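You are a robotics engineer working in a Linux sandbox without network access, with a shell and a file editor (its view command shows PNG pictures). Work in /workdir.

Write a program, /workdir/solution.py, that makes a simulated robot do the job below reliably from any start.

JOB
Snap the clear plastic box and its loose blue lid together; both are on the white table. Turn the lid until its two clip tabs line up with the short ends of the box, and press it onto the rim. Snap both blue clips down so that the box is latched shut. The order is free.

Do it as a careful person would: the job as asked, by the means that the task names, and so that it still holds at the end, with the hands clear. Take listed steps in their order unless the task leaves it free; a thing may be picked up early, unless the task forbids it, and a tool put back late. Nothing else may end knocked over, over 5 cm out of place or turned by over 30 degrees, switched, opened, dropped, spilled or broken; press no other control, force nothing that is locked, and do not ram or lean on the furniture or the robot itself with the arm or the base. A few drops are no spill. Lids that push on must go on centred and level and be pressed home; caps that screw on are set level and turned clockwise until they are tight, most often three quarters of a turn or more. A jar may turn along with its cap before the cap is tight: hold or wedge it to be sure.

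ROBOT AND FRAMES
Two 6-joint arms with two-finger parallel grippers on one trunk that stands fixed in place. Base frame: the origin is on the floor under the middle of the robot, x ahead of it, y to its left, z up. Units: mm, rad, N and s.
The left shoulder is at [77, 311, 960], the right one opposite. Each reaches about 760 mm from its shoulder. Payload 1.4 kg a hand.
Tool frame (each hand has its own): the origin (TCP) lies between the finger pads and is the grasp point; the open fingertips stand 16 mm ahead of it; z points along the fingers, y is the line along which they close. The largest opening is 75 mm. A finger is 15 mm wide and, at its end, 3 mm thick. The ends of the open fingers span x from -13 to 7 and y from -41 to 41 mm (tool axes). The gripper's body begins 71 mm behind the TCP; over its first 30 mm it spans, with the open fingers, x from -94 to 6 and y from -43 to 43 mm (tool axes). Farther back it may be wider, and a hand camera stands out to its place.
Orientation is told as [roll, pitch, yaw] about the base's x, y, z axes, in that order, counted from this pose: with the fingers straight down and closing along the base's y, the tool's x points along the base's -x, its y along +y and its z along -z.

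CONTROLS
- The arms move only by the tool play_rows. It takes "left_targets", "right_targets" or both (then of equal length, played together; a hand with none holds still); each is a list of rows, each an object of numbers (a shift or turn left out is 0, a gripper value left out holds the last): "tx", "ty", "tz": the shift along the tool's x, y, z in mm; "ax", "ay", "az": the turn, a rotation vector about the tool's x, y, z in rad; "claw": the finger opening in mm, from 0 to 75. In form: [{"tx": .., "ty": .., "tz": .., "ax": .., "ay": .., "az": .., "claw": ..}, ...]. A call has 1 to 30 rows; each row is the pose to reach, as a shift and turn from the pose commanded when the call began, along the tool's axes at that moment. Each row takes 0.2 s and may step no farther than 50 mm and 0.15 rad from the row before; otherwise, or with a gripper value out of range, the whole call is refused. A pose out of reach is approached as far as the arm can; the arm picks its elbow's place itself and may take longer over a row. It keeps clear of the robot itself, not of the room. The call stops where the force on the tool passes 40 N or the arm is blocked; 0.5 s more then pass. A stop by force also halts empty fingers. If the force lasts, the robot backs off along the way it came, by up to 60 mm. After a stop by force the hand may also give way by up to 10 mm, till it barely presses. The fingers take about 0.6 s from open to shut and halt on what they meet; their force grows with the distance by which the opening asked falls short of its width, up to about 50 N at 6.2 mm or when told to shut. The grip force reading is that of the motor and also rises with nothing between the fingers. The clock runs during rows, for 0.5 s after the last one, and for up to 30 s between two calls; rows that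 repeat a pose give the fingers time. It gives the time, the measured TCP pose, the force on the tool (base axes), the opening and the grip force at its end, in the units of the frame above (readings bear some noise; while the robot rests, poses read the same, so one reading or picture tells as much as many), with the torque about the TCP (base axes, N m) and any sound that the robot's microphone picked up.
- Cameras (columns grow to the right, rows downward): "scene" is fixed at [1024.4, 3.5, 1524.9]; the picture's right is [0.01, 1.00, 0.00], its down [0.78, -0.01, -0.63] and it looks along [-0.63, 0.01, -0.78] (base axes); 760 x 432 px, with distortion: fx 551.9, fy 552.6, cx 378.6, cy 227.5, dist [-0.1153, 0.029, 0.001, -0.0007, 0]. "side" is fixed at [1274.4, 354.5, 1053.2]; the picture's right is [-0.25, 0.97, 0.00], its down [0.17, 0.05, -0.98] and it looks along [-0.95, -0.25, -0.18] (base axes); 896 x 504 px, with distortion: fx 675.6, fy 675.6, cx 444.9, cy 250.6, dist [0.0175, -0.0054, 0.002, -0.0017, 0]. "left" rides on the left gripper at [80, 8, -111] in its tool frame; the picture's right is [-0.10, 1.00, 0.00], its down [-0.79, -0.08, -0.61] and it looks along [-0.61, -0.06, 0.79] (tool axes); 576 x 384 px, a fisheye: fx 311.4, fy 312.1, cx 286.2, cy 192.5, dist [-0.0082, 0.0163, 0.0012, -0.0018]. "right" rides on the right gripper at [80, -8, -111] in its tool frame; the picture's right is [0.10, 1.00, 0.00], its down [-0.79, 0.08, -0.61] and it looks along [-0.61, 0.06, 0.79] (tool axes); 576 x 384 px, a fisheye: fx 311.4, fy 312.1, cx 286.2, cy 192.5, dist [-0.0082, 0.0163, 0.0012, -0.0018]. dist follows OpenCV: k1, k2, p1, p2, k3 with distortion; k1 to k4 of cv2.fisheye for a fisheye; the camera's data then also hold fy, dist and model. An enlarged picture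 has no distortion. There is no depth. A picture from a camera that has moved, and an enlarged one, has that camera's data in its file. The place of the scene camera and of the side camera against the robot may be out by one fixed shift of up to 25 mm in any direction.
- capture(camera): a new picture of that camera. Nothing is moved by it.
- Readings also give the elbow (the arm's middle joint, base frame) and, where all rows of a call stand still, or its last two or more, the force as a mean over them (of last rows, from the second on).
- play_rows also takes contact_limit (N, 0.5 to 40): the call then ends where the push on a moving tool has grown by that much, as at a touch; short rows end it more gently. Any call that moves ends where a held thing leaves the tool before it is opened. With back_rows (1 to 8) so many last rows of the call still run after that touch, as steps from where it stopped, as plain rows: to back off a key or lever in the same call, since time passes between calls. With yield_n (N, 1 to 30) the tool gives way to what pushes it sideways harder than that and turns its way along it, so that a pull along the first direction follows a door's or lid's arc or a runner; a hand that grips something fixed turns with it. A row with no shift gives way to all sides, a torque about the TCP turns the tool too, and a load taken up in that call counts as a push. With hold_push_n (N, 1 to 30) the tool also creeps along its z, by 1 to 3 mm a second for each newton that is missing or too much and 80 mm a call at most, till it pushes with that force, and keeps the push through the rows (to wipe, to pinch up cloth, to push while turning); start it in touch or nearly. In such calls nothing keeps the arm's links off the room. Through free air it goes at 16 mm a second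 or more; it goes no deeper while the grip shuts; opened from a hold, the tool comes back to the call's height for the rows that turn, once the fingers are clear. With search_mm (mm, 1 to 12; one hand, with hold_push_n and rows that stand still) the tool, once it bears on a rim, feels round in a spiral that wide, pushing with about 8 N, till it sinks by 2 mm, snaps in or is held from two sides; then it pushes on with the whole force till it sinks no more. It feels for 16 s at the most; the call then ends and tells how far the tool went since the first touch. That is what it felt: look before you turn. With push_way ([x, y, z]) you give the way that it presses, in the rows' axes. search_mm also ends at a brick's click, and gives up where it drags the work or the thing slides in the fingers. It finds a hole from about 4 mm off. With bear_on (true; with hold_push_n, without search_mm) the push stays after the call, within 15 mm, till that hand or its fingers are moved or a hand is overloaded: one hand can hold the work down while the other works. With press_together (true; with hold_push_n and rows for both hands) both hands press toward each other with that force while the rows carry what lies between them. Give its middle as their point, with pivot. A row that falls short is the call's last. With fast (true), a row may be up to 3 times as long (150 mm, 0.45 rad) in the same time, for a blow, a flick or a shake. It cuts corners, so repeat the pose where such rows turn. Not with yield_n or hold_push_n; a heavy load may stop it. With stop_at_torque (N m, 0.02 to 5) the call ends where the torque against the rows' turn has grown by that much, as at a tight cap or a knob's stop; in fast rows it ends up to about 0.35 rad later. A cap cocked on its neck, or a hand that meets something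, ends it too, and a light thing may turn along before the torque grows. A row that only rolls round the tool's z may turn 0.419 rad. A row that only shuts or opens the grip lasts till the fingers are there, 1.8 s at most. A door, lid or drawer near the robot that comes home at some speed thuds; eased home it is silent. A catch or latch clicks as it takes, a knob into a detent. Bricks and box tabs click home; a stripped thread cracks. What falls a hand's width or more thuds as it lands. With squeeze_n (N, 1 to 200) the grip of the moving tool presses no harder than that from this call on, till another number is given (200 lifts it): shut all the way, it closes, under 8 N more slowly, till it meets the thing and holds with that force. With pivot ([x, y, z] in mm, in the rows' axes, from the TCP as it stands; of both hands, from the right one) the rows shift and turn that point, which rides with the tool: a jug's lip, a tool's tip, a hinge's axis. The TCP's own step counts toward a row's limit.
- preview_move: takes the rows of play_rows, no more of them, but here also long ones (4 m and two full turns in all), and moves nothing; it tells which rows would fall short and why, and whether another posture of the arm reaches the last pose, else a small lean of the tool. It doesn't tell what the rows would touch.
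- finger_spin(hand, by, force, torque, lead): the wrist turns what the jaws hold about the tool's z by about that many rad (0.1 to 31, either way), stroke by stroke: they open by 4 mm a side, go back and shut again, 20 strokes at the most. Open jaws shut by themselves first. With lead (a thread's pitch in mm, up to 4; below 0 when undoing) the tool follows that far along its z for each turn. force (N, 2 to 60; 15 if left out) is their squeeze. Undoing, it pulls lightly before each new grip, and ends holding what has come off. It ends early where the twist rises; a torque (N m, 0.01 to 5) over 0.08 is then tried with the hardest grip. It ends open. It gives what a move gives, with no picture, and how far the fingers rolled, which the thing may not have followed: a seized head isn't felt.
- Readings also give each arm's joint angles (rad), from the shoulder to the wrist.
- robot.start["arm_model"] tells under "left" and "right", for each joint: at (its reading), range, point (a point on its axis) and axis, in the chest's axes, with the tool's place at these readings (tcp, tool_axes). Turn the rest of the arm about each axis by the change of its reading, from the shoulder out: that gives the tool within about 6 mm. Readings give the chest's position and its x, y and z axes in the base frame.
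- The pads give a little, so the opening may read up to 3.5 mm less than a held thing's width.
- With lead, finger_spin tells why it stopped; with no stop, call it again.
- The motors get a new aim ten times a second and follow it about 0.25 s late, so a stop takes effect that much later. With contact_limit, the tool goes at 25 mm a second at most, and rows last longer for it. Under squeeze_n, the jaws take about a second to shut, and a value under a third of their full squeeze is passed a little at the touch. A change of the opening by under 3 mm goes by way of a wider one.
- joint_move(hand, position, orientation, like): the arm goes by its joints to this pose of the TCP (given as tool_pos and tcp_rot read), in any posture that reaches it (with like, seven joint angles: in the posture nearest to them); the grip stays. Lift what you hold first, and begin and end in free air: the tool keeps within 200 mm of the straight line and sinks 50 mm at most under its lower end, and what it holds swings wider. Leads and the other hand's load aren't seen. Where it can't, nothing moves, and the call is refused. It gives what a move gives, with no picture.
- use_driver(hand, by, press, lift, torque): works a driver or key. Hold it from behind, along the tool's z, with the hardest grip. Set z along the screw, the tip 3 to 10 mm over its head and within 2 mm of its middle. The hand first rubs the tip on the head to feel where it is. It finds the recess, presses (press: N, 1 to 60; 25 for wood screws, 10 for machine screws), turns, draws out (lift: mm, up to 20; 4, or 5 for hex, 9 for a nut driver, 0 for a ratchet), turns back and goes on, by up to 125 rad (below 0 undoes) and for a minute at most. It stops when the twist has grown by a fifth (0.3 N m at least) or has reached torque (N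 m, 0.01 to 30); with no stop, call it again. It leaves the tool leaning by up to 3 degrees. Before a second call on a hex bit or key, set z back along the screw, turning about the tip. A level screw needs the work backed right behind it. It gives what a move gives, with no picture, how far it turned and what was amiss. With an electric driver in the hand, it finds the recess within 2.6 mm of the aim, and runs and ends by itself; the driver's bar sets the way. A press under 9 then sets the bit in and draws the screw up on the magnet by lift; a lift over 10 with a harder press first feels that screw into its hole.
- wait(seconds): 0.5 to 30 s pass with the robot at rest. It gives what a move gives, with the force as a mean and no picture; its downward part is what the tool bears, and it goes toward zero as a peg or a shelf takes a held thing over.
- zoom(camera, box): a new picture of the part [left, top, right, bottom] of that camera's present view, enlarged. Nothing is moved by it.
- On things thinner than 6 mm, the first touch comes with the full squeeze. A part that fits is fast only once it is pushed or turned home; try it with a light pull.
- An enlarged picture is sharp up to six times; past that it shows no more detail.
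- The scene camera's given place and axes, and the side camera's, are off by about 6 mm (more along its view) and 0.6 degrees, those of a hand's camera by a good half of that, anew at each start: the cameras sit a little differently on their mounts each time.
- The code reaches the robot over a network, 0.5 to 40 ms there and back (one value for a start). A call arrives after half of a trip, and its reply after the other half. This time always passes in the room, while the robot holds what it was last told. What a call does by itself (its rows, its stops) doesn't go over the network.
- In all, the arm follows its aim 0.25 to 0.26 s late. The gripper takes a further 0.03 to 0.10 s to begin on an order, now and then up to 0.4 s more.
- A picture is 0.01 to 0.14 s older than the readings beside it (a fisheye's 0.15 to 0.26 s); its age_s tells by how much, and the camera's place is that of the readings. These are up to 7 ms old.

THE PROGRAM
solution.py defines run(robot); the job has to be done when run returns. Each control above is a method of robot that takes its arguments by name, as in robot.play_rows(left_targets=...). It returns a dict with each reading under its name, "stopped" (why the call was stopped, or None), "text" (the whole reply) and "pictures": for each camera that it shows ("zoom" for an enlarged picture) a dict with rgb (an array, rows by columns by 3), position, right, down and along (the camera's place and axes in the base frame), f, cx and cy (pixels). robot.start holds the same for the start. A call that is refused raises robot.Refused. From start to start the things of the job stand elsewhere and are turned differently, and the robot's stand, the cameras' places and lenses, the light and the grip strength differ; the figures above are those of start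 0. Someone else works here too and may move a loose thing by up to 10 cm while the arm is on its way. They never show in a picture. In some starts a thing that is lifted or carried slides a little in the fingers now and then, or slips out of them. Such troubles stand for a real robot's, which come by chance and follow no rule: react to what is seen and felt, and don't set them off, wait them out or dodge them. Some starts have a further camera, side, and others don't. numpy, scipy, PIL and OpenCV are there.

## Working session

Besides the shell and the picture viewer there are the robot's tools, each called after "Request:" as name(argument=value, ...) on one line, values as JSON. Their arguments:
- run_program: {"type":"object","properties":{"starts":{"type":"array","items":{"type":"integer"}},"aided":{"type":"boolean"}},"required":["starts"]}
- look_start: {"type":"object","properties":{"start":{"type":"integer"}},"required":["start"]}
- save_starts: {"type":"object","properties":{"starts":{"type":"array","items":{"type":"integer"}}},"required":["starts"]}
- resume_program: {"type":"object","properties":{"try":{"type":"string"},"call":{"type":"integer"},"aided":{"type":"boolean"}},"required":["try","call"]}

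Start 0 reads:
time: 0.0
left_tool_pos: [262.4, 459.2, 1016.8]
left_tcp_rot: [0.012, 0.002, 0.005]
left_force: [-0.1, 0.1, -0.1]
left_wrist_torque: [0.04, 0.01, 0.0]
left_gripper_width: 74.8
left_gripper_force: 0.1
left_joint angles: [-0.569, 0.086, 0.0, 1.592, 1.461, 1.583, -0.562]
left_elbow: [96.5, 323.9, 1224.5]
right_tool_pos: [301.0, -143.4, 966.9]
right_tcp_rot: [0.005, 0.002, -0.002]
right_force: [-0.8, 0.3, 0.8]
right_wrist_torque: [0.02, 0.0, -0.01]
right_gripper_width: 75.3
right_gripper_force: 0.2
right_joint angles: [0.499, 0.202, 0.0, 1.655, 1.285, 1.566, 0.501]
right_elbow: [122.3, -267.0, 1220.4]
chest position: [-0.0, 0.1, 960.0]
chest axes: [[1.0, -0.0002, 0.0], [0.0002, 1.0, 0.0], [0.0, 0.0, 1.0]]
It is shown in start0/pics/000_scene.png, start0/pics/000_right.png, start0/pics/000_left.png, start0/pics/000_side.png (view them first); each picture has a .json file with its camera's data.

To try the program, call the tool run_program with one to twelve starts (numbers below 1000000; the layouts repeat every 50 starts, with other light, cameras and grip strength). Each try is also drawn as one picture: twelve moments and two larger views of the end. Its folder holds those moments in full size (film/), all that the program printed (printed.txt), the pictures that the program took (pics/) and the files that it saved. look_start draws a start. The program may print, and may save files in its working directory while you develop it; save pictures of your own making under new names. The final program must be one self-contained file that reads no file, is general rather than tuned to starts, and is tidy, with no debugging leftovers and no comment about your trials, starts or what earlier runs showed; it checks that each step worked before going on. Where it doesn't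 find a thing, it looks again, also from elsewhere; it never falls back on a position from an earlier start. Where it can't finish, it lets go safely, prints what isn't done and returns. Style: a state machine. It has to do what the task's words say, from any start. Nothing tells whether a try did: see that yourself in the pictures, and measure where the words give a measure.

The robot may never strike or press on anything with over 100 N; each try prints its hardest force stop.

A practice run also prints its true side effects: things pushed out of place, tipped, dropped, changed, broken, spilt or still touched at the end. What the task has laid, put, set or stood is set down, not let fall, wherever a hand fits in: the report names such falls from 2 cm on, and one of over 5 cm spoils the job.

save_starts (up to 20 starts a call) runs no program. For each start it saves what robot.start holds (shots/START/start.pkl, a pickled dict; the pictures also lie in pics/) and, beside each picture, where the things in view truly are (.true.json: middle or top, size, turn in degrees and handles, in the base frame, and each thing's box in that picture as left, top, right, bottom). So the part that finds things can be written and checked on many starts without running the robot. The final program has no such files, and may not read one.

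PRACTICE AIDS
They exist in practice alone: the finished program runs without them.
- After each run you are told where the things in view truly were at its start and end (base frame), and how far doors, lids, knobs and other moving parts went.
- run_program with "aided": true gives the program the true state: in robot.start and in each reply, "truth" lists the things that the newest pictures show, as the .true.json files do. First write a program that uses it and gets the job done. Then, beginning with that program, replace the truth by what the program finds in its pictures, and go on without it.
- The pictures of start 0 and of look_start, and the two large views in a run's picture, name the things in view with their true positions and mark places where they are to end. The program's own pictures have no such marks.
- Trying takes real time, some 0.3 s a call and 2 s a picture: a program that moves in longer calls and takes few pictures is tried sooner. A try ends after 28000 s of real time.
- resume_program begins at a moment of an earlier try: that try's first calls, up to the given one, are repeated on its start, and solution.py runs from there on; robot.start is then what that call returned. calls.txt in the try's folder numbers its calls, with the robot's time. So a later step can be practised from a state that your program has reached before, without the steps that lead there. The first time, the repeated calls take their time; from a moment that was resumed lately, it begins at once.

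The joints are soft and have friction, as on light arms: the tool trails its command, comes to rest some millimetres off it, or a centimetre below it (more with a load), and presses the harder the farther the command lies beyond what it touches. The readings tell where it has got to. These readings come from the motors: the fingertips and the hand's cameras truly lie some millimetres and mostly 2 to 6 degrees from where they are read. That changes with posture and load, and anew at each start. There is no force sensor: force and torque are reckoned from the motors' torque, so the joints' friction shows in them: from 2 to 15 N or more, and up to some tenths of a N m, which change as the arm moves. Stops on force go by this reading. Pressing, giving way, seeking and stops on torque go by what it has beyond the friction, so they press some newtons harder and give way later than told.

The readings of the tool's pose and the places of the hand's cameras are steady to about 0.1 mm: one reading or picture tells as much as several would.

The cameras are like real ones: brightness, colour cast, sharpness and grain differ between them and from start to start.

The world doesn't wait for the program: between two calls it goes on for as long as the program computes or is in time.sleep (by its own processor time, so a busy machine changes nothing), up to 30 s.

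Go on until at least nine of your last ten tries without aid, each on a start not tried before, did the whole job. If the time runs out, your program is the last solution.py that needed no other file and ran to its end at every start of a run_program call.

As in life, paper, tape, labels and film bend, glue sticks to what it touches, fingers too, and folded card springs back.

```bash
cd /workdir; ls -laR . | head -50; cat start0/pics/*.json; nproc; python3 -c "import cv2, scipy, numpy; print(cv2.__version__, scipy.__version__, numpy.__version__)"
```

```text
.:
total 16
drwxr-xr-x  4 agent agent 4096 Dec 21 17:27 .
drwxr-xr-x 22 root  root  4096 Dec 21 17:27 ..
drwxr-xr-x  2 agent agent 4096 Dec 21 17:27 pics
drwxr-xr-x  3 agent agent 4096 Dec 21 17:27 start0

./pics:
total 8
drwxr-xr-x 2 agent agent 4096 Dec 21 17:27 .
drwxr-xr-x 4 agent agent 4096 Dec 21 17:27 ..

./start0:
total 12
drwxr-xr-x 3 agent agent 4096 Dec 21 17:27 .
drwxr-xr-x 4 agent agent 4096 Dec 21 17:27 ..
drwxr-xr-x 2 agent agent 4096 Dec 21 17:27 pics

./start0/pics:
total 1304
drwxr-xr-x 2 agent agent   4096 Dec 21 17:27 .
drwxr-xr-x 3 agent agent   4096 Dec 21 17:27 ..
-rw-r--r-- 1 agent agent    272 Jan  1  1970 000_left.json
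-rw-r--r-- 1 agent agent 259644 Jan  1  1970 000_left.png
-rw-r--r-- 1 agent agent    274 Jan  1  1970 000_right.json
-rw-r--r-- 1 agent agent 249970 Jan  1  1970 000_right.png
-rw-r--r-- 1 agent agent    271 Jan  1  1970 000_scene.json
-rw-r--r-- 1 agent agent 341124 Jan  1  1970 000_scene.png
-rw-r--r-- 1 agent agent    274 Jan  1  1970 000_side.json
-rw-r--r-- 1 agent agent 449157 Jan  1  1970 000_side.png
{"position": [181.4, 465.2, 1127.8], "right": [0.0917, 0.9957, 0.0132], "down": [0.789, -0.0807, 0.6091], "along": [0.6075, -0.0455, -0.793], "f": 311.4, "cx": 286.2, "cy": 192.5, "fy": 312.1, "dist": [-0.0082, 0.0163, 0.0012, -0.0018], "model": "fisheye", "age_s": 0.206}{"position": [221.0, -151.5, 1077.8], "right": [-0.0956, 0.9954, 0.0062], "down": [0.7886, 0.0719, 0.6106], "along": [0.6074, 0.0632, -0.7918], "f": 311.4, "cx": 286.2, "cy": 192.5, "fy": 312.1, "dist": [-0.0082, 0.0163, 0.0012, -0.0018], "model": "fisheye", "age_s": 0.247}{"position": [1024.4, 3.5, 1524.9], "right": [0.0134, 0.9999, 0.0], "down": [0.7793, -0.0105, -0.6266], "along": [-0.6266, 0.0084, -0.7793], "f": 551.9, "cx": 378.6, "cy": 227.5, "fy": 552.6, "dist": [-0.1153, 0.029, 0.001, -0.0007, 0], "model": "radial", "age_s": 0.036}{"position": [1274.4, 354.5, 1053.2], "right": [-0.253, 0.9675, 0.0], "down": [0.1745, 0.0456, -0.9836], "along": [-0.9516, -0.2489, -0.1804], "f": 675.6, "cx": 444.9, "cy": 250.6, "fy": 675.6, "dist": [0.0175, -0.0054, 0.002, -0.0017, 0], "model": "radial", "age_s": 0.047}2
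4.12.0 1.16.1 2.3.5
```

View /workdir/start0/pics/000_scene.png

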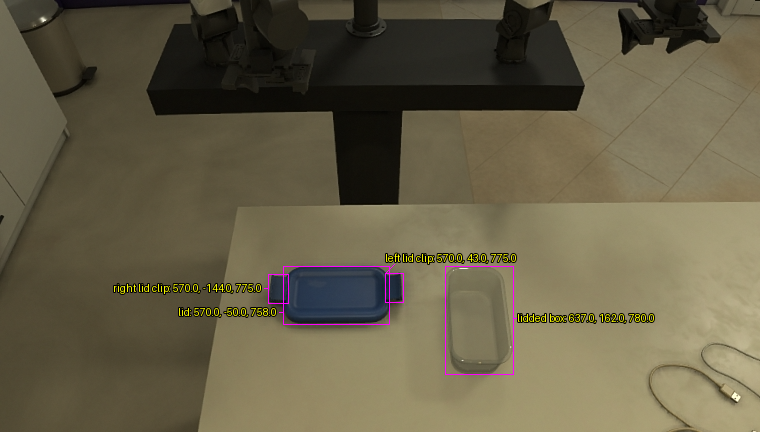

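View /workdir/start0/pics/000_right.png

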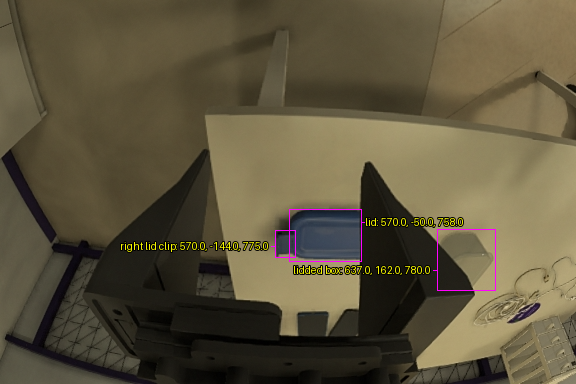

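View /workdir/start0/pics/000_left.png

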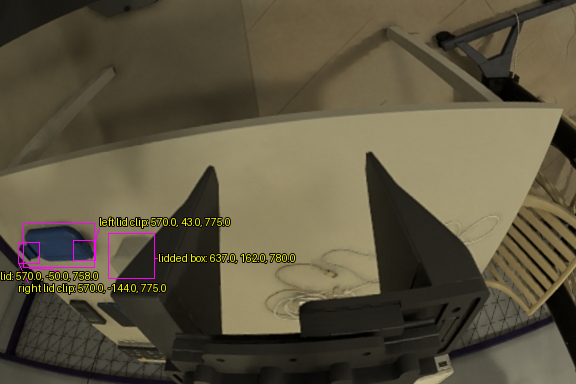

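View /workdir/start0/pics/000_side.png

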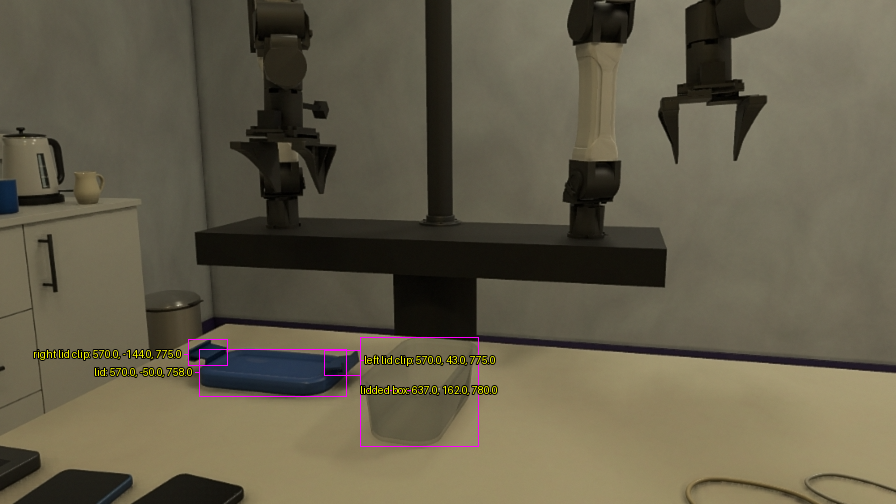

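Request:
save_starts(starts=[0,1,2,3,4,5,6,7,8,9,10,11,12,13,14,15,16,17,18,19])

```text
shots/0: start.pkl, pics/000_scene.true.json, pics/000_right.true.json, pics/000_left.true.json, pics/000_side.true.json
shots/1: start.pkl, pics/000_scene.true.json, pics/000_right.true.json, pics/000_left.true.json, pics/000_side.true.json
shots/2: start.pkl, pics/000_scene.true.json, pics/000_right.true.json, pics/000_left.true.json, pics/000_side.true.json
shots/3: start.pkl, pics/000_scene.true.json, pics/000_right.true.json, pics/000_left.true.json, pics/000_side.true.json
shots/4: start.pkl, pics/000_scene.true.json, pics/000_right.true.json, pics/000_left.true.json, pics/000_side.true.json
shots/5: start.pkl, pics/000_scene.true.json, pics/000_right.true.json, pics/000_left.true.json, pics/000_side.true.json
shots/6: start.pkl, pics/000_scene.true.json, pics/000_right.true.json, pics/000_left.true.json, pics/000_side.true.json
shots/7: start.pkl, pics/000_scene.true.json, pics/000_right.true.json, pics/000_left.true.json, pics/000_side.true.json
shots/8: start.pkl, pics/000_scene.true.json, pics/000_right.true.json, pics/000_left.true.json, pics/000_side.true.json
shots/9: start.pkl, pics/000_scene.true.json, pics/000_right.true.json, pics/000_left.true.json, pics/000_side.true.json
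shots/10: start.pkl, pics/000_scene.true.json, pics/000_right.true.json, pics/000_left.true.json, pics/000_side.true.json
shots/11: start.pkl, pics/000_scene.true.json, pics/000_right.true.json, pics/000_left.true.json, pics/000_side.true.json
shots/12: start.pkl, pics/000_scene.true.json, pics/000_right.true.json, pics/000_left.true.json, pics/000_side.true.json
shots/13: start.pkl, pics/000_scene.true.json, pics/000_right.true.json, pics/000_left.true.json, pics/000_side.true.json
shots/14: start.pkl, pics/000_scene.true.json, pics/000_right.true.json, pics/000_left.true.json, pics/000_side.true.json
shots/15: start.pkl, pics/000_scene.true.json, pics/000_right.true.json, pics/000_left.true.json, pics/000_side.true.json
shots/16: start.pkl, pics/000_scene.true.json, pics/000_right.true.json, pics/000_left.true.json, pics/000_side.true.json
shots/17: start.pkl, pics/000_scene.true.json, pics/000_right.true.json, pics/000_left.true.json, pics/000_side.true.json
shots/18: start.pkl, pics/000_scene.true.json, pics/000_right.true.json, pics/000_left.true.json, pics/000_side.true.json
shots/19: start.pkl, pics/000_scene.true.json, pics/000_right.true.json, pics/000_left.true.json, pics/000_side.true.json
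```

```bash
cd /workdir; ls shots/0 shots/0/pics; cat shots/0/pics/000_scene.true.json; echo; python3 -c "
import pickle
s=pickle.load(open('shots/0/start.pkl','rb'))
for k,v in s.items():
    if k=='pictures':
        for c,p in v.items(): print(c,{a:(b if a!='rgb' else b.shape) for a,b in p.items()})
    else: print(k,':',v)
"
```

```text
shots/0:
pics
start.pkl

shots/0/pics:
000_left.json
000_left.png
000_left.true.json
000_right.json
000_right.png
000_right.true.json
000_scene.json
000_scene.png
000_scene.true.json
000_side.json
000_side.png
000_side.true.json
{"time_s": 0.0, "things": [{"name": "lidded box", "centre": [637.0, 162.0, 780.0], "size": [162.0, 90.0, 61.0], "yaw": 178.0, "tilt": 0, "foot_top_z": [750.0, 811.0], "box": [445, 266, 513, 374]}, {"name": "right lid clip", "centre": [570.0, -144.0, 775.0], "handles": [[570.0, -151.0, 782.0]], "moves": "turns", "axis": [-1.0, 0.0, 0.0], "pivot": [570.0, -130.0, 768.0], "now": 98.6, "shut_open": [0.0, 100.0], "box": [268, 274, 288, 303]}, {"name": "left lid clip", "centre": [570.0, 43.0, 775.0], "handles": [[570.0, 51.0, 782.0]], "moves": "turns", "axis": [1.0, 0.0, 0.0], "pivot": [570.0, 30.0, 768.0], "now": 98.6, "shut_open": [0.0, 100.0], "box": [385, 273, 403, 302]}, {"name": "lid", "centre": [570.0, -50.0, 758.0], "size": [170.0, 98.0, 17.0], "yaw": -90.0, "tilt": 0, "foot_top_z": [750.0, 767.0], "box": [283, 266, 389, 324]}]}
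stopped : None
text : time: 0.0
left_tool_pos: [262.4, 459.2, 1016.8]
left_tcp_rot: [0.012, 0.002, 0.005]
left_force: [-0.1, 0.1, -0.1]
left_wrist_torque: [0.04, 0.01, 0.0]
left_gripper_width: 74.8
left_gripper_force: 0.1
left_joint angles: [-0.569, 0.086, 0.0, 1.592, 1.461, 1.583, -0.562]
left_elbow: [96.5, 323.9, 1224.5]
right_tool_pos: [301.0, -143.4, 966.9]
right_tcp_rot: [0.005, 0.002, -0.002]
right_force: [-0.8, 0.3, 0.8]
right_wrist_torque: [0.02, 0.0, -0.01]
right_gripper_width: 75.3
right_gripper_force: 0.2
right_joint angles: [0.499, 0.202, 0.0, 1.655, 1.285, 1.566, 0.501]
right_elbow: [122.3, -267.0, 1220.4]
chest position: [-0.0, 0.1, 960.0]
chest axes: [[1.0, -0.0002, 0.0], [0.0002, 1.0, 0.0], [0.0, 0.0, 1.0]]
time : 0.0
left_tool_pos : [262.4, 459.2, 1016.8]
left_tcp_rot : [0.012, 0.002, 0.005]
left_force : [-0.1, 0.1, -0.1]
left_wrist_torque : [0.04, 0.01, 0.0]
left_gripper_width : 74.8
left_gripper_force : 0.1
left_joint angles : [-0.569, 0.086, 0.0, 1.592, 1.461, 1.583, -0.562]
left_elbow : [96.5, 323.9, 1224.5]
right_tool_pos : [301.0, -143.4, 966.9]
right_tcp_rot : [0.005, 0.002, -0.002]
right_force : [-0.8, 0.3, 0.8]
right_wrist_torque : [0.02, 0.0, -0.01]
right_gripper_width : 75.3
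right_gripper_force : 0.2
right_joint angles : [0.499, 0.202, 0.0, 1.655, 1.285, 1.566, 0.501]
right_elbow : [122.3, -267.0, 1220.4]
chest position : [-0.0, 0.1, 960.0]
chest axes : [[1.0, -0.0002, 0.0], [0.0002, 1.0, 0.0], [0.0, 0.0, 1.0]]
scene {'position': array([1024.4,    3.5, 1524.9]), 'right': array([0.0134, 0.9999, 0.    ]), 'down': array([ 0.7793, -0.0105, -0.6266]), 'along': array([-0.6266,  0.0084, -0.7793]), 'f': 551.9, 'cx': 378.6, 'cy': 227.5, 'fy': 552.6, 'dist': array([-0.1153,  0.029 ,  0.001 , -0.0007,  0.    ]), 'model': 'radial', 'age_s': 0.036, 'rgb': (432, 760, 3)}
right {'position': array([ 221. , -151.5, 1077.8]), 'right': array([-0.0956,  0.9954,  0.0062]), 'down': array([0.7886, 0.0719, 0.6106]), 'along': array([ 0.6074,  0.0632, -0.7918]), 'f': 311.4, 'cx': 286.2, 'cy': 192.5, 'fy': 312.1, 'dist': array([-0.0082,  0.0163,  0.0012, -0.0018]), 'model': 'fisheye', 'age_s': 0.247, 'rgb': (384, 576, 3)}
left {'position': array([ 181.4,  465.2, 1127.8]), 'right': array([0.0917, 0.9957, 0.0132]), 'down': array([ 0.789 , -0.0807,  0.6091]), 'along': array([ 0.6075, -0.0455, -0.793 ]), 'f': 311.4, 'cx': 286.2, 'cy': 192.5, 'fy': 312.1, 'dist': array([-0.0082,  0.0163,  0.0012, -0.0018]), 'model': 'fisheye', 'age_s': 0.206, 'rgb': (384, 576, 3)}
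side {'position': array([1274.4,  354.5, 1053.2]), 'right': array([-0.253 ,  0.9675,  0.    ]), 'down': array([ 0.1745,  0.0456, -0.9836]), 'along': array([-0.9516, -0.2489, -0.1804]), 'f': 675.6, 'cx': 444.9, 'cy': 250.6, 'fy': 675.6, 'dist': array([ 0.0175, -0.0054,  0.002 , -0.0017,  0.    ]), 'model': 'radial', 'age_s': 0.047, 'rgb': (504, 896, 3)}
arm_model : {'left': {'at': [-0.56845, 0.08482, 0.0, 1.59122, 1.46049, 1.58284, -0.56217], 'range': [[-2.58309, 3.01942], [-1.53589, 2.05949], [0.0, 0.0], [0.03491, 3.05433], [-1.53589, 1.53589], [0.03491, 3.10669], [-2.05949, 2.05949]], 'point': [[60.0, 300.0, -40.9], [76.9, 310.7, 0.0], [76.9, 310.7, 0.0], [95.7, 322.8, 263.1], [306.3, 457.4, 297.0], [339.9, 478.8, 223.2], [306.6, 458.0, 187.7]], 'axis': [[0.0, 0.0, -1.0], [-0.5384, 0.8427, 0.0], [0.0, 0.0, 0.0], [-0.5384, 0.8427, 0.0], [-0.5384, 0.8427, 0.0], [0.8427, 0.5384, 0.0051], [0.0022, -0.0128, 0.9999]], 'slides': [False, False, False, False, False, False, False], 'tcp': [262.3, 459.4, 56.8], 'tool_axes': [[-1.0, -0.0063, 0.0021], [-0.0063, 0.9999, 0.0129], [-0.0022, 0.0128, -0.9999]]}, 'right': {'at': [0.49969, 0.20246, 0.0, 1.65405, 1.28404, 1.56556, 0.50073], 'range': [[-2.58309, 3.01942], [-1.53589, 2.05949], [0.0, 0.0], [0.03491, 3.05433], [-1.53589, 1.53589], [0.03491, 3.10669], [-2.05949, 2.05949]], 'point': [[60.0, -300.0, -40.9], [77.5, -290.4, 0.0], [77.5, -290.4, 0.0], [124.1, -265.0, 258.6], [345.3, -144.2, 247.1], [380.0, -125.3, 173.2], [345.3, -144.0, 137.8]], 'axis': [[0.0, 0.0, 1.0], [-0.4792, 0.8777, 0.0], [0.0, 0.0, 0.0], [-0.4792, 0.8777, 0.0], [-0.4792, 0.8777, 0.0], [-0.8777, -0.4792, -0.001], [-0.0016, 0.0051, -1.0]], 'slides': [False, False, False, False, False, False, False], 'tcp': [301.1, -143.3, 6.9], 'tool_axes': [[-1.0, 0.001, 0.0016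], [0.001, 1.0, 0.0051], [-0.0016, 0.0051, -1.0]]}}
```

Request:
save_starts(starts=[20,21,22,23,24,25,26,27,28,29,30,31,32,33,34])

```text
shots/20: start.pkl, pics/000_scene.true.json, pics/000_right.true.json, pics/000_left.true.json, pics/000_side.true.json
shots/21: start.pkl, pics/000_scene.true.json, pics/000_right.true.json, pics/000_left.true.json, pics/000_side.true.json
shots/22: start.pkl, pics/000_scene.true.json, pics/000_right.true.json, pics/000_left.true.json, pics/000_side.true.json
shots/23: start.pkl, pics/000_scene.true.json, pics/000_right.true.json, pics/000_left.true.json, pics/000_side.true.json
shots/24: start.pkl, pics/000_scene.true.json, pics/000_right.true.json, pics/000_left.true.json, pics/000_side.true.json
shots/25: start.pkl, pics/000_scene.true.json, pics/000_right.true.json, pics/000_left.true.json, pics/000_side.true.json
shots/26: start.pkl, pics/000_scene.true.json, pics/000_right.true.json, pics/000_left.true.json, pics/000_side.true.json
shots/27: start.pkl, pics/000_scene.true.json, pics/000_right.true.json, pics/000_left.true.json, pics/000_side.true.json
shots/28: start.pkl, pics/000_scene.true.json, pics/000_right.true.json, pics/000_left.true.json, pics/000_side.true.json
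shots/29: start.pkl, pics/000_scene.true.json, pics/000_right.true.json, pics/000_left.true.json, pics/000_side.true.json
shots/30: start.pkl, pics/000_scene.true.json, pics/000_right.true.json, pics/000_left.true.json, pics/000_side.true.json
shots/31: start.pkl, pics/000_scene.true.json, pics/000_right.true.json, pics/000_left.true.json, pics/000_side.true.json
shots/32: start.pkl, pics/000_scene.true.json, pics/000_right.true.json, pics/000_left.true.json, pics/000_side.true.json
shots/33: start.pkl, pics/000_scene.true.json, pics/000_right.true.json, pics/000_left.true.json, pics/000_side.true.json
shots/34: start.pkl, pics/000_scene.true.json, pics/000_right.true.json, pics/000_left.true.json, pics/000_side.true.json
```

```bash
cd /workdir; python3 -c "
import pickle,json
for i in range(35):
    s=pickle.load(open(f'shots/{i}/start.pkl','rb'))
    t=json.load(open(f'shots/{i}/pics/000_scene.true.json'))
    d={x['name']:x for x in t['things']}
    b=d.get('lidded box');l=d.get('lid')
    print(i,list(s['pictures'].keys()),'box',b and (b['centre'],b['size'],b['yaw']),'lid',l and (l['centre'],l['size'],l['yaw'],l['tilt']),[ (x['name'],x.get('now')) for x in t['things'] if x['name'] not in('lid','lidded box')], s['chest position'], s['pictures']['scene']['position'])
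"
python3 -c "
import cv2,numpy as np,pickle
ims=[]
for i in range(35):
    s=pickle.load(open(f'/workdir/shots/{i}/start.pkl','rb'))
    im=s['pictures']['scene']['rgb'][:,:,::-1].copy()
    cv2.putText(im,str(i),(10,30),0,1,(0,255,255),2)
    ims.append(cv2.resize(im,(570,324),interpolation=cv2.INTER_AREA))
ims.append(ims[0]*0)
for k in range(3):
    cv2.imwrite(f'/tmp/m{k}.png',np.vstack([np.hstack(ims[12*k+3*r:12*k+3*r+3]) for r in range(4)]))
"
```

```text
0 ['scene', 'right', 'left', 'side'] box ([637.0, 162.0, 780.0], [162.0, 90.0, 61.0], 178.0) lid ([570.0, -50.0, 758.0], [170.0, 98.0, 17.0], -90.0, 0) [('right lid clip', 98.6), ('left lid clip', 98.6)] [-0.0, 0.1, 960.0] [1024.4    3.5 1524.9]
1 ['scene', 'right', 'left', 'side'] box ([483.0, 98.0, 780.0], [162.0, 90.0, 61.0], 118.0) lid ([520.0, -100.0, 758.0], [170.0, 98.0, 17.0], -90.0, 0) [('right lid clip', 98.6), ('left lid clip', 98.6)] [0.1, 0.1, 960.2] [ 921.9  239.7 1497.4]
2 ['scene', 'right', 'left', 'side'] box ([457.0, 96.0, 780.0], [162.0, 90.0, 61.0], -92.0) lid ([570.0, -50.0, 758.0], [170.0, 98.0, 17.0], -90.0, 0) [('right lid clip', 98.6), ('left lid clip', 98.6)] [0.1, 0.0, 960.0] [1079.6  230.5 1311.7]
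3 ['scene', 'right', 'left', 'side'] box ([419.0, 194.0, 780.0], [162.0, 90.0, 61.0], 92.0) lid ([520.0, -50.0, 758.0], [170.0, 98.0, 17.0], -90.0, 0) [('right lid clip', 98.6), ('left lid clip', 98.6)] [-0.1, -0.1, 960.2] [ 551.1  706.8 1447.2]
4 ['scene', 'right', 'left', 'side'] box ([591.0, 259.0, 780.0], [162.0, 90.0, 61.0], 98.0) lid ([520.0, -50.0, 758.0], [170.0, 98.0, 17.0], -90.0, 0) [('right lid clip', 98.6), ('left lid clip', 98.6)] [0.1, -0.0, 960.1] [ 944.  -176.9 1455.9]
5 ['scene', 'right', 'left', 'side'] box ([447.0, 258.0, 780.0], [162.0, 90.0, 61.0], -131.0) lid ([470.0, -50.0, 758.0], [170.0, 98.0, 17.0], -90.0, 0) [('right lid clip', 98.6), ('left lid clip', 98.6)] [-0.1, 0.2, 960.1] [ 810.5  307.6 1453.8]
6 ['scene', 'right', 'left', 'side'] box ([420.0, 174.0, 780.0], [162.0, 90.0, 61.0], 49.0) lid ([520.0, -100.0, 758.0], [170.0, 98.0, 17.0], -90.0, 0) [('right lid clip', 98.6), ('left lid clip', 98.6)] [0.1, -0.2, 960.2] [ 819.  368. 1530.]
7 ['scene', 'right', 'left', 'side'] box ([454.0, 277.0, 780.0], [162.0, 90.0, 61.0], -68.0) lid ([520.0, 0.0, 758.0], [170.0, 98.0, 17.0], -90.0, 0) [('right lid clip', 98.6), ('left lid clip', 98.6)] [0.1, -0.1, 960.1] [ 847.5  535.  1389.1]
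8 ['scene', 'right', 'left', 'side'] box ([514.0, 243.0, 780.0], [162.0, 90.0, 61.0], 38.0) lid ([520.0, -100.0, 758.0], [170.0, 98.0, 17.0], -90.0, 0) [('right lid clip', 98.6), ('left lid clip', 98.6)] [0.2, 0.1, 959.9] [ 696.1  673.9 1422.7]
9 ['scene', 'right', 'left', 'side'] box ([592.0, 255.0, 780.0], [162.0, 90.0, 61.0], 27.0) lid ([570.0, 0.0, 758.0], [170.0, 98.0, 17.0], -90.0, 0) [('right lid clip', 98.6), ('left lid clip', 98.6)] [0.0, 0.1, 959.9] [1029.3  195.8 1482.9]
10 ['scene', 'right', 'left', 'side'] box ([591.0, 156.0, 780.0], [162.0, 90.0, 61.0], -26.0) lid ([520.0, -50.0, 758.0], [170.0, 98.0, 17.0], -90.0, 0) [('right lid clip', 98.6), ('left lid clip', 98.6)] [-0.1, 0.1, 960.0] [1127.4  113.6 1376.2]
11 ['scene', 'right', 'left', 'side'] box ([431.0, 227.0, 780.0], [162.0, 90.0, 61.0], 19.0) lid ([470.0, -50.0, 758.0], [170.0, 98.0, 17.0], -90.0, 0) [('right lid clip', 98.6), ('left lid clip', 98.6)] [0.1, 0.0, 960.0] [ 730.9  517.5 1482.4]
12 ['scene', 'right', 'left', 'side'] box ([568.0, 170.0, 780.0], [162.0, 90.0, 61.0], 156.0) lid ([570.0, -50.0, 758.0], [170.0, 98.0, 17.0], -90.0, 0) [('right lid clip', 98.6), ('left lid clip', 98.6)] [-0.0, -0.0, 959.9] [ 780.  -392.  1396.7]
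13 ['scene', 'right', 'left', 'side'] box ([405.0, 221.0, 780.0], [162.0, 90.0, 61.0], 147.0) lid ([520.0, -50.0, 758.0], [170.0, 98.0, 17.0], -90.0, 0) [('right lid clip', 98.6), ('left lid clip', 98.6)] [0.1, -0.1, 960.0] [1001.4  347.7 1322.9]
14 ['scene', 'right', 'left', 'side'] box ([535.0, 308.0, 780.0], [162.0, 90.0, 61.0], 76.0) lid ([470.0, 0.0, 758.0], [170.0, 98.0, 17.0], -90.0, 0) [('right lid clip', 98.6), ('left lid clip', 98.6)] [0.1, -0.1, 960.0] [1066.3  867.8 1552.9]
15 ['scene', 'right', 'left', 'side'] box ([431.0, 205.0, 780.0], [162.0, 90.0, 61.0], 62.0) lid ([570.0, -50.0, 758.0], [170.0, 98.0, 17.0], -90.0, 0) [('right lid clip', 98.6), ('left lid clip', 98.6)] [-0.1, -0.2, 960.1] [ 973.3  -91.6 1333. ]
16 ['scene', 'right', 'left', 'side'] box ([560.0, 88.0, 780.0], [162.0, 90.0, 61.0], 44.0) lid ([520.0, -100.0, 758.0], [170.0, 98.0, 17.0], -90.0, 0) [('right lid clip', 98.6), ('left lid clip', 98.6)] [0.0, 0.0, 959.9] [ 965.  -286.2 1397.9]
17 ['scene', 'right', 'left', 'side'] box ([509.0, 237.0, 780.0], [162.0, 90.0, 61.0], 137.0) lid ([520.0, 0.0, 758.0], [170.0, 98.0, 17.0], -90.0, 0) [('right lid clip', 98.6), ('left lid clip', 98.6)] [-0.1, -0.1, 960.0] [ 944.8  148.9 1491.1]
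18 ['scene', 'right', 'left', 'side'] box ([609.0, 75.0, 780.0], [162.0, 90.0, 61.0], -70.0) lid ([470.0, -100.0, 758.0], [170.0, 98.0, 17.0], -90.0, 0) [('right lid clip', 98.6), ('left lid clip', 98.6), ('beige cable usb-a plug', None)] [-0.0, -0.1, 960.0] [ 730.3  506.1 1552.3]
19 ['scene', 'right', 'left', 'side'] box ([622.0, 132.0, 780.0], [162.0, 90.0, 61.0], 71.0) lid ([520.0, -100.0, 758.0], [170.0, 98.0, 17.0], -90.0, 0) [('right lid clip', 98.6), ('left lid clip', 98.6)] [0.1, -0.1, 960.0] [1064.6   77.6 1332.3]
20 ['scene', 'right', 'left', 'side'] box ([500.0, 146.0, 780.0], [162.0, 90.0, 61.0], -27.0) lid ([520.0, -100.0, 758.0], [170.0, 98.0, 17.0], -90.0, 0) [('right lid clip', 98.6), ('left lid clip', 98.6)] [-0.0, -0.0, 960.0] [ 658.2  582.4 1498.9]
21 ['scene', 'right', 'left', 'side'] box ([623.0, 208.0, 780.0], [162.0, 90.0, 61.0], -80.0) lid ([520.0, -50.0, 758.0], [170.0, 98.0, 17.0], -90.0, 0) [('right lid clip', 98.6), ('left lid clip', 98.6)] [-0.1, 0.1, 960.0] [1064.9  139.6 1458.2]
22 ['scene', 'right', 'left', 'side'] box ([470.0, 127.0, 780.0], [162.0, 90.0, 61.0], 141.0) lid ([520.0, -100.0, 758.0], [170.0, 98.0, 17.0], -90.0, 0) [('right lid clip', 98.6), ('left lid clip', 98.6)] [-0.2, 0.0, 960.1] [ 922.5 -211.8 1406.2]
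23 ['scene', 'right', 'left', 'side'] box ([651.0, 170.0, 780.0], [162.0, 90.0, 61.0], 85.0) lid ([520.0, -50.0, 758.0], [170.0, 98.0, 17.0], -90.0, 0) [('right lid clip', 98.6), ('left lid clip', 98.6)] [0.0, 0.0, 960.0] [1120.2 -164.2 1306.9]
24 ['scene', 'right', 'left', 'side'] box ([490.0, 176.0, 780.0], [162.0, 90.0, 61.0], 176.0) lid ([470.0, 0.0, 758.0], [170.0, 98.0, 17.0], -90.0, 0) [('right lid clip', 98.6), ('left lid clip', 98.6)] [-0.1, 0.1, 960.0] [ 761.3 -203.1 1439.7]
25 ['scene', 'right', 'left', 'side'] box ([521.0, 277.0, 780.0], [162.0, 90.0, 61.0], 14.0) lid ([520.0, -50.0, 758.0], [170.0, 98.0, 17.0], -90.0, 0) [('right lid clip', 98.6), ('left lid clip', 98.6)] [-0.1, 0.1, 959.8] [ 878.2 -169.2 1489.9]
26 ['scene', 'right', 'left', 'side'] box ([440.0, 249.0, 780.0], [162.0, 90.0, 61.0], -77.0) lid ([520.0, -50.0, 758.0], [170.0, 98.0, 17.0], -90.0, 0) [('right lid clip', 98.6), ('left lid clip', 98.6)] [0.1, 0.1, 960.1] [ 689.4  381.3 1509.7]
27 ['scene', 'right', 'left', 'side'] box ([634.0, 214.0, 780.0], [162.0, 90.0, 61.0], -21.0) lid ([570.0, 0.0, 758.0], [170.0, 98.0, 17.0], -90.0, 0) [('right lid clip', 98.6), ('left lid clip', 98.6)] [0.1, -0.0, 960.1] [ 941.7 -285.8 1379. ]
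28 ['scene', 'right', 'left', 'side'] box ([502.0, 325.0, 780.0], [162.0, 90.0, 61.0], 135.0) lid ([570.0, 0.0, 758.0], [170.0, 98.0, 17.0], -90.0, 0) [('right lid clip', 98.6), ('left lid clip', 98.6)] [-0.0, -0.1, 959.8] [1024.7  -24.3 1372.4]
29 ['scene', 'right', 'left', 'side'] box ([510.0, 283.0, 780.0], [162.0, 90.0, 61.0], -171.0) lid ([520.0, -50.0, 758.0], [170.0, 98.0, 17.0], -90.0, 0) [('right lid clip', 98.6), ('left lid clip', 98.6)] [0.1, 0.0, 959.9] [1087.1   61.3 1344.1]
30 ['scene', 'right', 'left', 'side'] box ([350.0, 153.0, 780.0], [162.0, 90.0, 61.0], 50.0) lid ([470.0, -50.0, 758.0], [170.0, 98.0, 17.0], -90.0, 0) [('right lid clip', 98.6), ('left lid clip', 98.6)] [0.1, -0.1, 960.1] [ 726.8   39.8 1492.9]
31 ['scene', 'right', 'left', 'side'] box ([557.0, 217.0, 780.0], [162.0, 90.0, 61.0], 69.0) lid ([520.0, -50.0, 758.0], [170.0, 98.0, 17.0], -90.0, 0) [('right lid clip', 98.6), ('left lid clip', 98.6)] [0.0, 0.1, 960.0] [1080.8  327.5 1354.1]
32 ['scene', 'right', 'left', 'side'] box ([474.0, 135.0, 780.0], [162.0, 90.0, 61.0], 20.0) lid ([470.0, -50.0, 758.0], [170.0, 98.0, 17.0], -90.0, 0) [('right lid clip', 98.6), ('left lid clip', 98.6)] [0.0, 0.1, 959.9] [ 371.2  605.7 1554.3]
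33 ['scene', 'right', 'left', 'side'] box ([501.0, 230.0, 780.0], [162.0, 90.0, 61.0], -66.0) lid ([570.0, -50.0, 758.0], [170.0, 98.0, 17.0], -90.0, 0) [('right lid clip', 98.6), ('left lid clip', 98.6)] [-0.1, 0.1, 959.9] [ 626.8  952.3 1698.4]
34 ['scene', 'right', 'left', 'side'] box ([595.0, 157.0, 780.0], [162.0, 90.0, 61.0], 84.0) lid ([570.0, -50.0, 758.0], [170.0, 98.0, 17.0], -90.0, 0) [('right lid clip', 98.6), ('left lid clip', 98.6)] [-0.1, 0.0, 960.0] [ 831.3  488.1 1530.8]
```

View /tmp/m0.png

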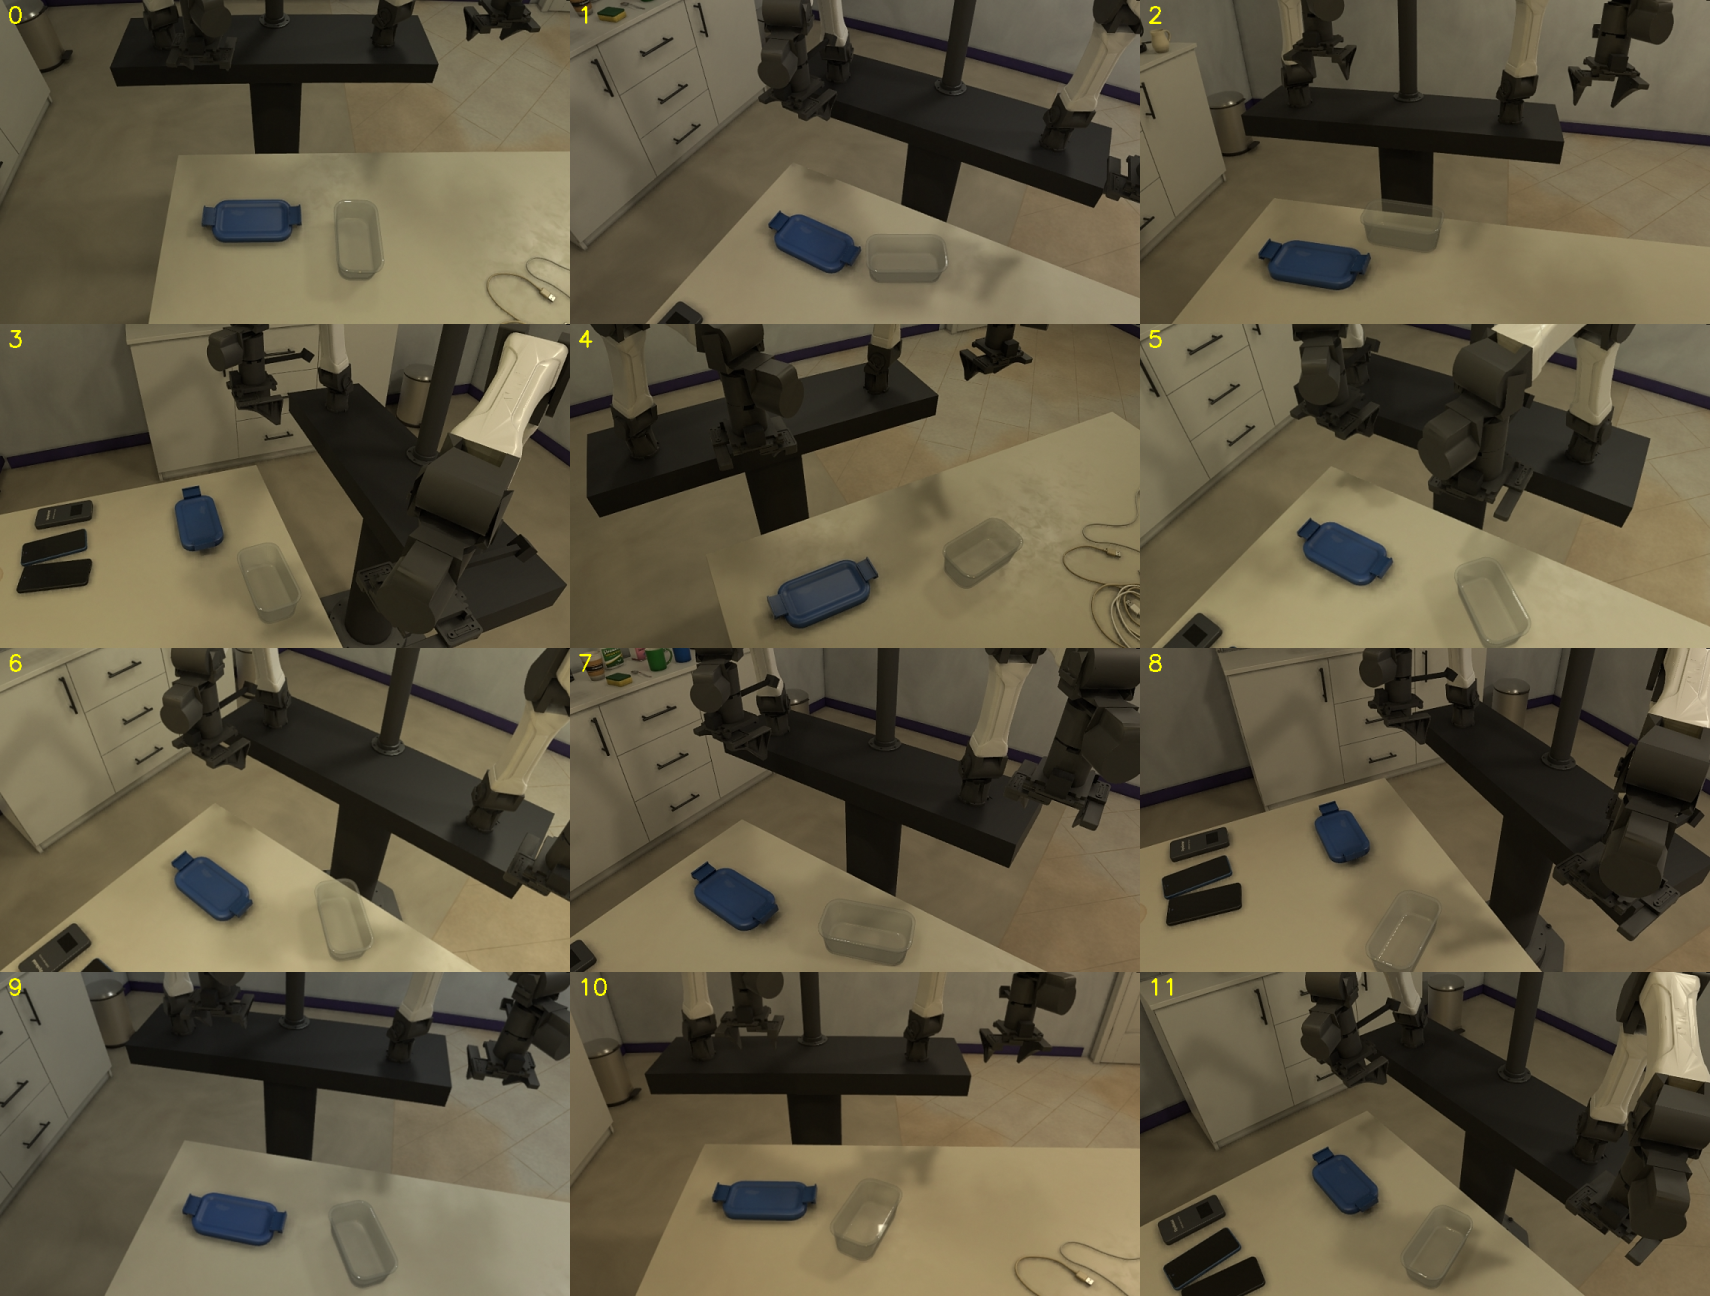

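```bash
cd /workdir; cat > solution.py <<'EOF'
import numpy as np, cv2
def proj(cam,P):
    d=np.array(P,float)-cam['position']
    x=d@cam['right']/(d@cam['along']); y=d@cam['down']/(d@cam['along'])
    return cam['cx']+cam['f']*x, cam['cy']+cam['f']*y
def run(robot):
    s=robot.start
    print(s.keys())
    print(s['truth'])
    print([m for m in dir(robot) if not m.startswith('_')])
    T={t['name']:t for t in s['truth']} if isinstance(s['truth'],list) else None
    for cam in ('scene','side'):
        c=s['pictures'][cam]
        for n,w in (('lid',90),('lidded box',80),('left lid clip',35),('right lid clip',35)):
            u,v=proj(c,T[n]['centre'])
            r=robot.zoom(camera=cam,box=[int(u-w),int(v-w*0.7),int(u+w),int(v+w*0.7)])
            p=r['pictures']['zoom']
            print(cam,n,{a:(b if a!='rgb' else b.shape) for a,b in p.items()}, r['time'] if 'time' in r else r.keys())
    print(r['text'])
EOF
```

```text
(no output)
```

Request:
run_program(starts=[0], aided=true)

```text
start 0: the program ran to its end; ended at 0 s after 8 calls; force stops 0; side effects: none; picture: runs/003_start0/film.png
truly, at the start (base frame, mm): lidded box middle [637.0, 162.0, 780.0], turned 178.0 degrees; right lid clip middle [570.0, -144.0, 775.0], turned to 98.6 degrees (shut 0.0, open 100.0); left lid clip middle [570.0, 43.0, 775.0], turned to 98.6 degrees (shut 0.0, open 100.0); lid middle [570.0, -50.0, 758.0], turned -90.0 degrees
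truly, at the end (base frame, mm): lidded box middle [637.0, 162.0, 780.0], turned 178.0 degrees; right lid clip middle [570.0, -144.0, 775.0], turned to 98.6 degrees (shut 0.0, open 100.0); left lid clip middle [570.0, 43.0, 775.0], turned to 98.6 degrees (shut 0.0, open 100.0); lid middle [570.0, -50.0, 758.0], turned -90.0 degrees
truly, parts that move: right lid clip turns from 0 (shut) to 100 (open) degrees: 98.6 at the start, 98.6 to 98.6 on the way, 98.6 at the end; left lid clip turns from 0 (shut) to 100 (open) degrees: 98.6 at the start, 98.6 to 98.6 on the way, 98.6 at the end
084, -0.7793]), 'f': 2076.7, 'cx': -13.5, 'cy': -197.8, 'age_s': 0.043, 'rgb': (434, 760, 3)} dict_keys(['stopped', 'text', '3.76 times; it has an f, cx and cy of its own', 'truth', 'pictures'])
scene left lid clip {'position': array([1024.4,    3.5, 1524.9]), 'right': array([0.0134, 0.9999, 0.    ]), 'down': array([ 0.7793, -0.0105, -0.6266]), 'along': array([-0.6266,  0.0084, -0.7793]), 'f': 4854.4, 'cx': 199.2, 'cy': -426.5, 'age_s': 0.04, 'rgb': (434, 760, 3)} dict_keys(['stopped', 'text', '8.80 times; it has an f, cx and cy of its own', 'truth', 'pictures'])
scene right lid clip {'position': array([1024.4,    3.5, 1524.9]), 'right': array([0.0134, 0.9999, 0.    ]), 'down': array([ 0.7793, -0.0105, -0.6266]), 'along': array([-0.6266,  0.0084, -0.7793]), 'f': 4819.2, 'cx': 1246.9, 'cy': -432.8, 'age_s': 0.046, 'rgb': (434, 760, 3)} dict_keys(['stopped', 'text', '8.73 times; it has an f, cx and cy of its own', 'truth', 'pictures'])
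side lid {'position': array([1274.4,  354.5, 1053.2]), 'right': array([-0.253 ,  0.9675,  0.    ]), 'down': array([ 0.1745,  0.0456, -0.9836]), 'along': array([-0.9516, -0.2489, -0.1804]), 'f': 2716.1, 'cx': 1147.7, 'cy': -233.1, 'age_s': 0.022, 'rgb': (506, 896, 3)} dict_keys(['stopped', 'text', '4.02 times; it has an f, cx and cy of its own', 'truth', 'pictures'])
side lidded box {'position': array([1274.4,  354.5, 1053.2]), 'right': array([-0.253 ,  0.9675,  0.    ]), 'down': array([ 0.1745,  0.0456, -0.9836]), 'along': array([-0.9516, -0.2489, -0.1804]), 'f': 3060.8, 'cx': 560.1, 'cy': -390.6, 'age_s': 0.038, 'rgb': (506, 896, 3)} dict_keys(['stopped', 'text', '4.53 times; it has an f, cx and cy of its own', 'truth', 'pictures'])
side left lid clip {'position': array([1274.4,  354.5, 1053.2]), 'right': array([-0.253 ,  0.9675,  0.    ]), 'down': array([ 0.1745,  0.0456, -0.9836]), 'along': array([-0.9516, -0.2489, -0.1804]), 'f': 6976.6, 'cx': 1528.1, 'cy': -930.3, 'age_s': 0.045, 'rgb': (506, 896, 3)} dict_keys(['stopped', 'text', '10.33 times; it has an f, cx and cy of its own', 'truth', 'pictures'])
side right lid clip {'position': array([1274.4,  354.5, 1053.2]), 'right': array([-0.253 ,  0.9675,  0.    ]), 'down': array([ 0.1745,  0.0456, -0.9836]), 'along': array([-0.9516, -0.2489, -0.1804]), 'f': 6976.6, 'cx': 2953.3, 'cy': -793.2, 'age_s': 0.029, 'rgb': (506, 896, 3)} dict_keys(['stopped', 'text', '10.33 times; it has an f, cx and cy of its own', 'truth', 'pictures'])
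10.33 times; it has an f, cx and cy of its own
```

```bash
cd /workdir; ls -R runs/003_start0 | head -60; head -c 2500 runs/003_start0/printed.txt; cat runs/003_start0/calls.txt; python3 -c "
import cv2,numpy as np,glob
fs=sorted(glob.glob('runs/003_start0/pics/*zoom*.png'))
print(fs)
ims=[cv2.resize(cv2.imread(f),(896,506)) for f in fs]
ims=[np.clip(i*1.5,0,255).astype('uint8') for i in ims]
cv2.imwrite('/tmp/a.png',np.vstack([np.hstack([ims[i],ims[i+4]]) for i in range(4)]))
"
```

```text
runs/003_start0:
calls.txt
film
film.png
pics
printed.txt
solution.py

runs/003_start0/film:
00_0s.png
01_0s.png
02_0s.png
03_0s.png
04_0s.png
05_0s.png
06_0s.png
07_0s.png
08_0s.png
09_0s.png
10_0s.png
11_0s.png

runs/003_start0/pics:
000_left.json
000_left.png
000_right.json
000_right.png
000_scene.json
000_scene.png
000_side.json
000_side.png
001_zoom.json
001_zoom.png
002_zoom.json
002_zoom.png
003_zoom.json
003_zoom.png
004_zoom.json
004_zoom.png
005_zoom.json
005_zoom.png
006_zoom.json
006_zoom.png
007_zoom.json
007_zoom.png
008_zoom.json
008_zoom.png
dict_keys(['stopped', 'text', 'time', 'left_tool_pos', 'left_tcp_rot', 'left_force', 'left_wrist_torque', 'left_gripper_width', 'left_gripper_force', 'left_joint angles', 'left_elbow', 'right_tool_pos', 'right_tcp_rot', 'right_force', 'right_wrist_torque', 'right_gripper_width', 'right_gripper_force', 'right_joint angles', 'right_elbow', 'chest position', 'chest axes', 'truth', 'pictures', 'arm_model'])
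[{'name': 'lidded box', 'centre': [637.0, 162.0, 780.0], 'size': [162.0, 90.0, 61.0], 'yaw': 178.0, 'tilt': 0, 'foot_top_z': [750.0, 811.0]}, {'name': 'right lid clip', 'centre': [570.0, -144.0, 775.0], 'handles': [[570.0, -151.0, 782.0]], 'moves': 'turns', 'axis': [-1.0, 0.0, 0.0], 'pivot': [570.0, -130.0, 768.0], 'now': 98.6, 'shut_open': [0.0, 100.0]}, {'name': 'left lid clip', 'centre': [570.0, 43.0, 775.0], 'handles': [[570.0, 51.0, 782.0]], 'moves': 'turns', 'axis': [1.0, 0.0, 0.0], 'pivot': [570.0, 30.0, 768.0], 'now': 98.6, 'shut_open': [0.0, 100.0]}, {'name': 'lid', 'centre': [570.0, -50.0, 758.0], 'size': [170.0, 98.0, 17.0], 'yaw': -90.0, 'tilt': 0, 'foot_top_z': [750.0, 767.0]}]
['Refused', 'start']
scene lid {'position': array([1024.4,    3.5, 1524.9]), 'right': array([0.0134, 0.9999, 0.    ]), 'down': array([ 0.7793, -0.0105, -0.6266]), 'along': array([-0.6266,  0.0084, -0.7793]), 'f': 1878.7, 'cx': 509.8, 'cy': -52.9, 'age_s': 0.036, 'rgb': (434, 760, 3)} dict_keys(['stopped', 'text', '3.40 times; it has an f, cx and cy of its own', 'truth', 'pictures'])
scene lidded box {'position': array([1024.4,    3.5, 1524.9]), 'right': array([0.0134, 0.9999, 0.    ]), 'down': array([ 0.7793, -0.0105, -0.6266]), 'along': array([-0.6266,  0.0084, -0.7793]), 'f': 2076.7, 'cx': -13.5, 'cy': -197.8, 'age_s': 0.043, 'rgb': (434, 760, 3)} dict_keys(['stopped', 'text', '3.76 times; it has an f, cx and cy of its own', 'truth', 'pictures'])
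scene left lid clip {'position': array([1024.4,    3.5, 1524.9]), 'right': array([0.0134, 0.9999, 0.    ]), 'down': array([ 0.7793, -0.0105, -0.6266]), 'along': array([-0.6266,  0.0084, -0.7793]), 'f': 4854.4, 'cx': 199.2, 'cy': -426.5, 'age_s': 0.04, 'rgb': (434, 760, 3)} dict_keys(['stopped', 'text', '8.80 times; it has an f, cx and cy of its own', 'truth', 'pictures'])
scene right lid clip {'position': array([1024.4,    3.5, 1524.9]), 'right': array([0.0134, 0.9999, 0.    ]), 'down': array([ 0.7793, -0.0105, -0.6266]), 'along': array([-0.6266,  0.0084, -0.7793]), 'f': 4819.2, 'cx': 1246.9, 'cy': -432.8, 'age_s': 0.046, 'rgb1 0.1 s zoom
2 0.1 s zoom
3 0.2 s zoom
4 0.2 s zoom
5 0.2 s zoom
6 0.3 s zoom
7 0.3 s zoom
8 0.4 s zoom
['runs/003_start0/pics/001_zoom.png', 'runs/003_start0/pics/002_zoom.png', 'runs/003_start0/pics/003_zoom.png', 'runs/003_start0/pics/004_zoom.png', 'runs/003_start0/pics/005_zoom.png', 'runs/003_start0/pics/006_zoom.png', 'runs/003_start0/pics/007_zoom.png', 'runs/003_start0/pics/008_zoom.png']
```

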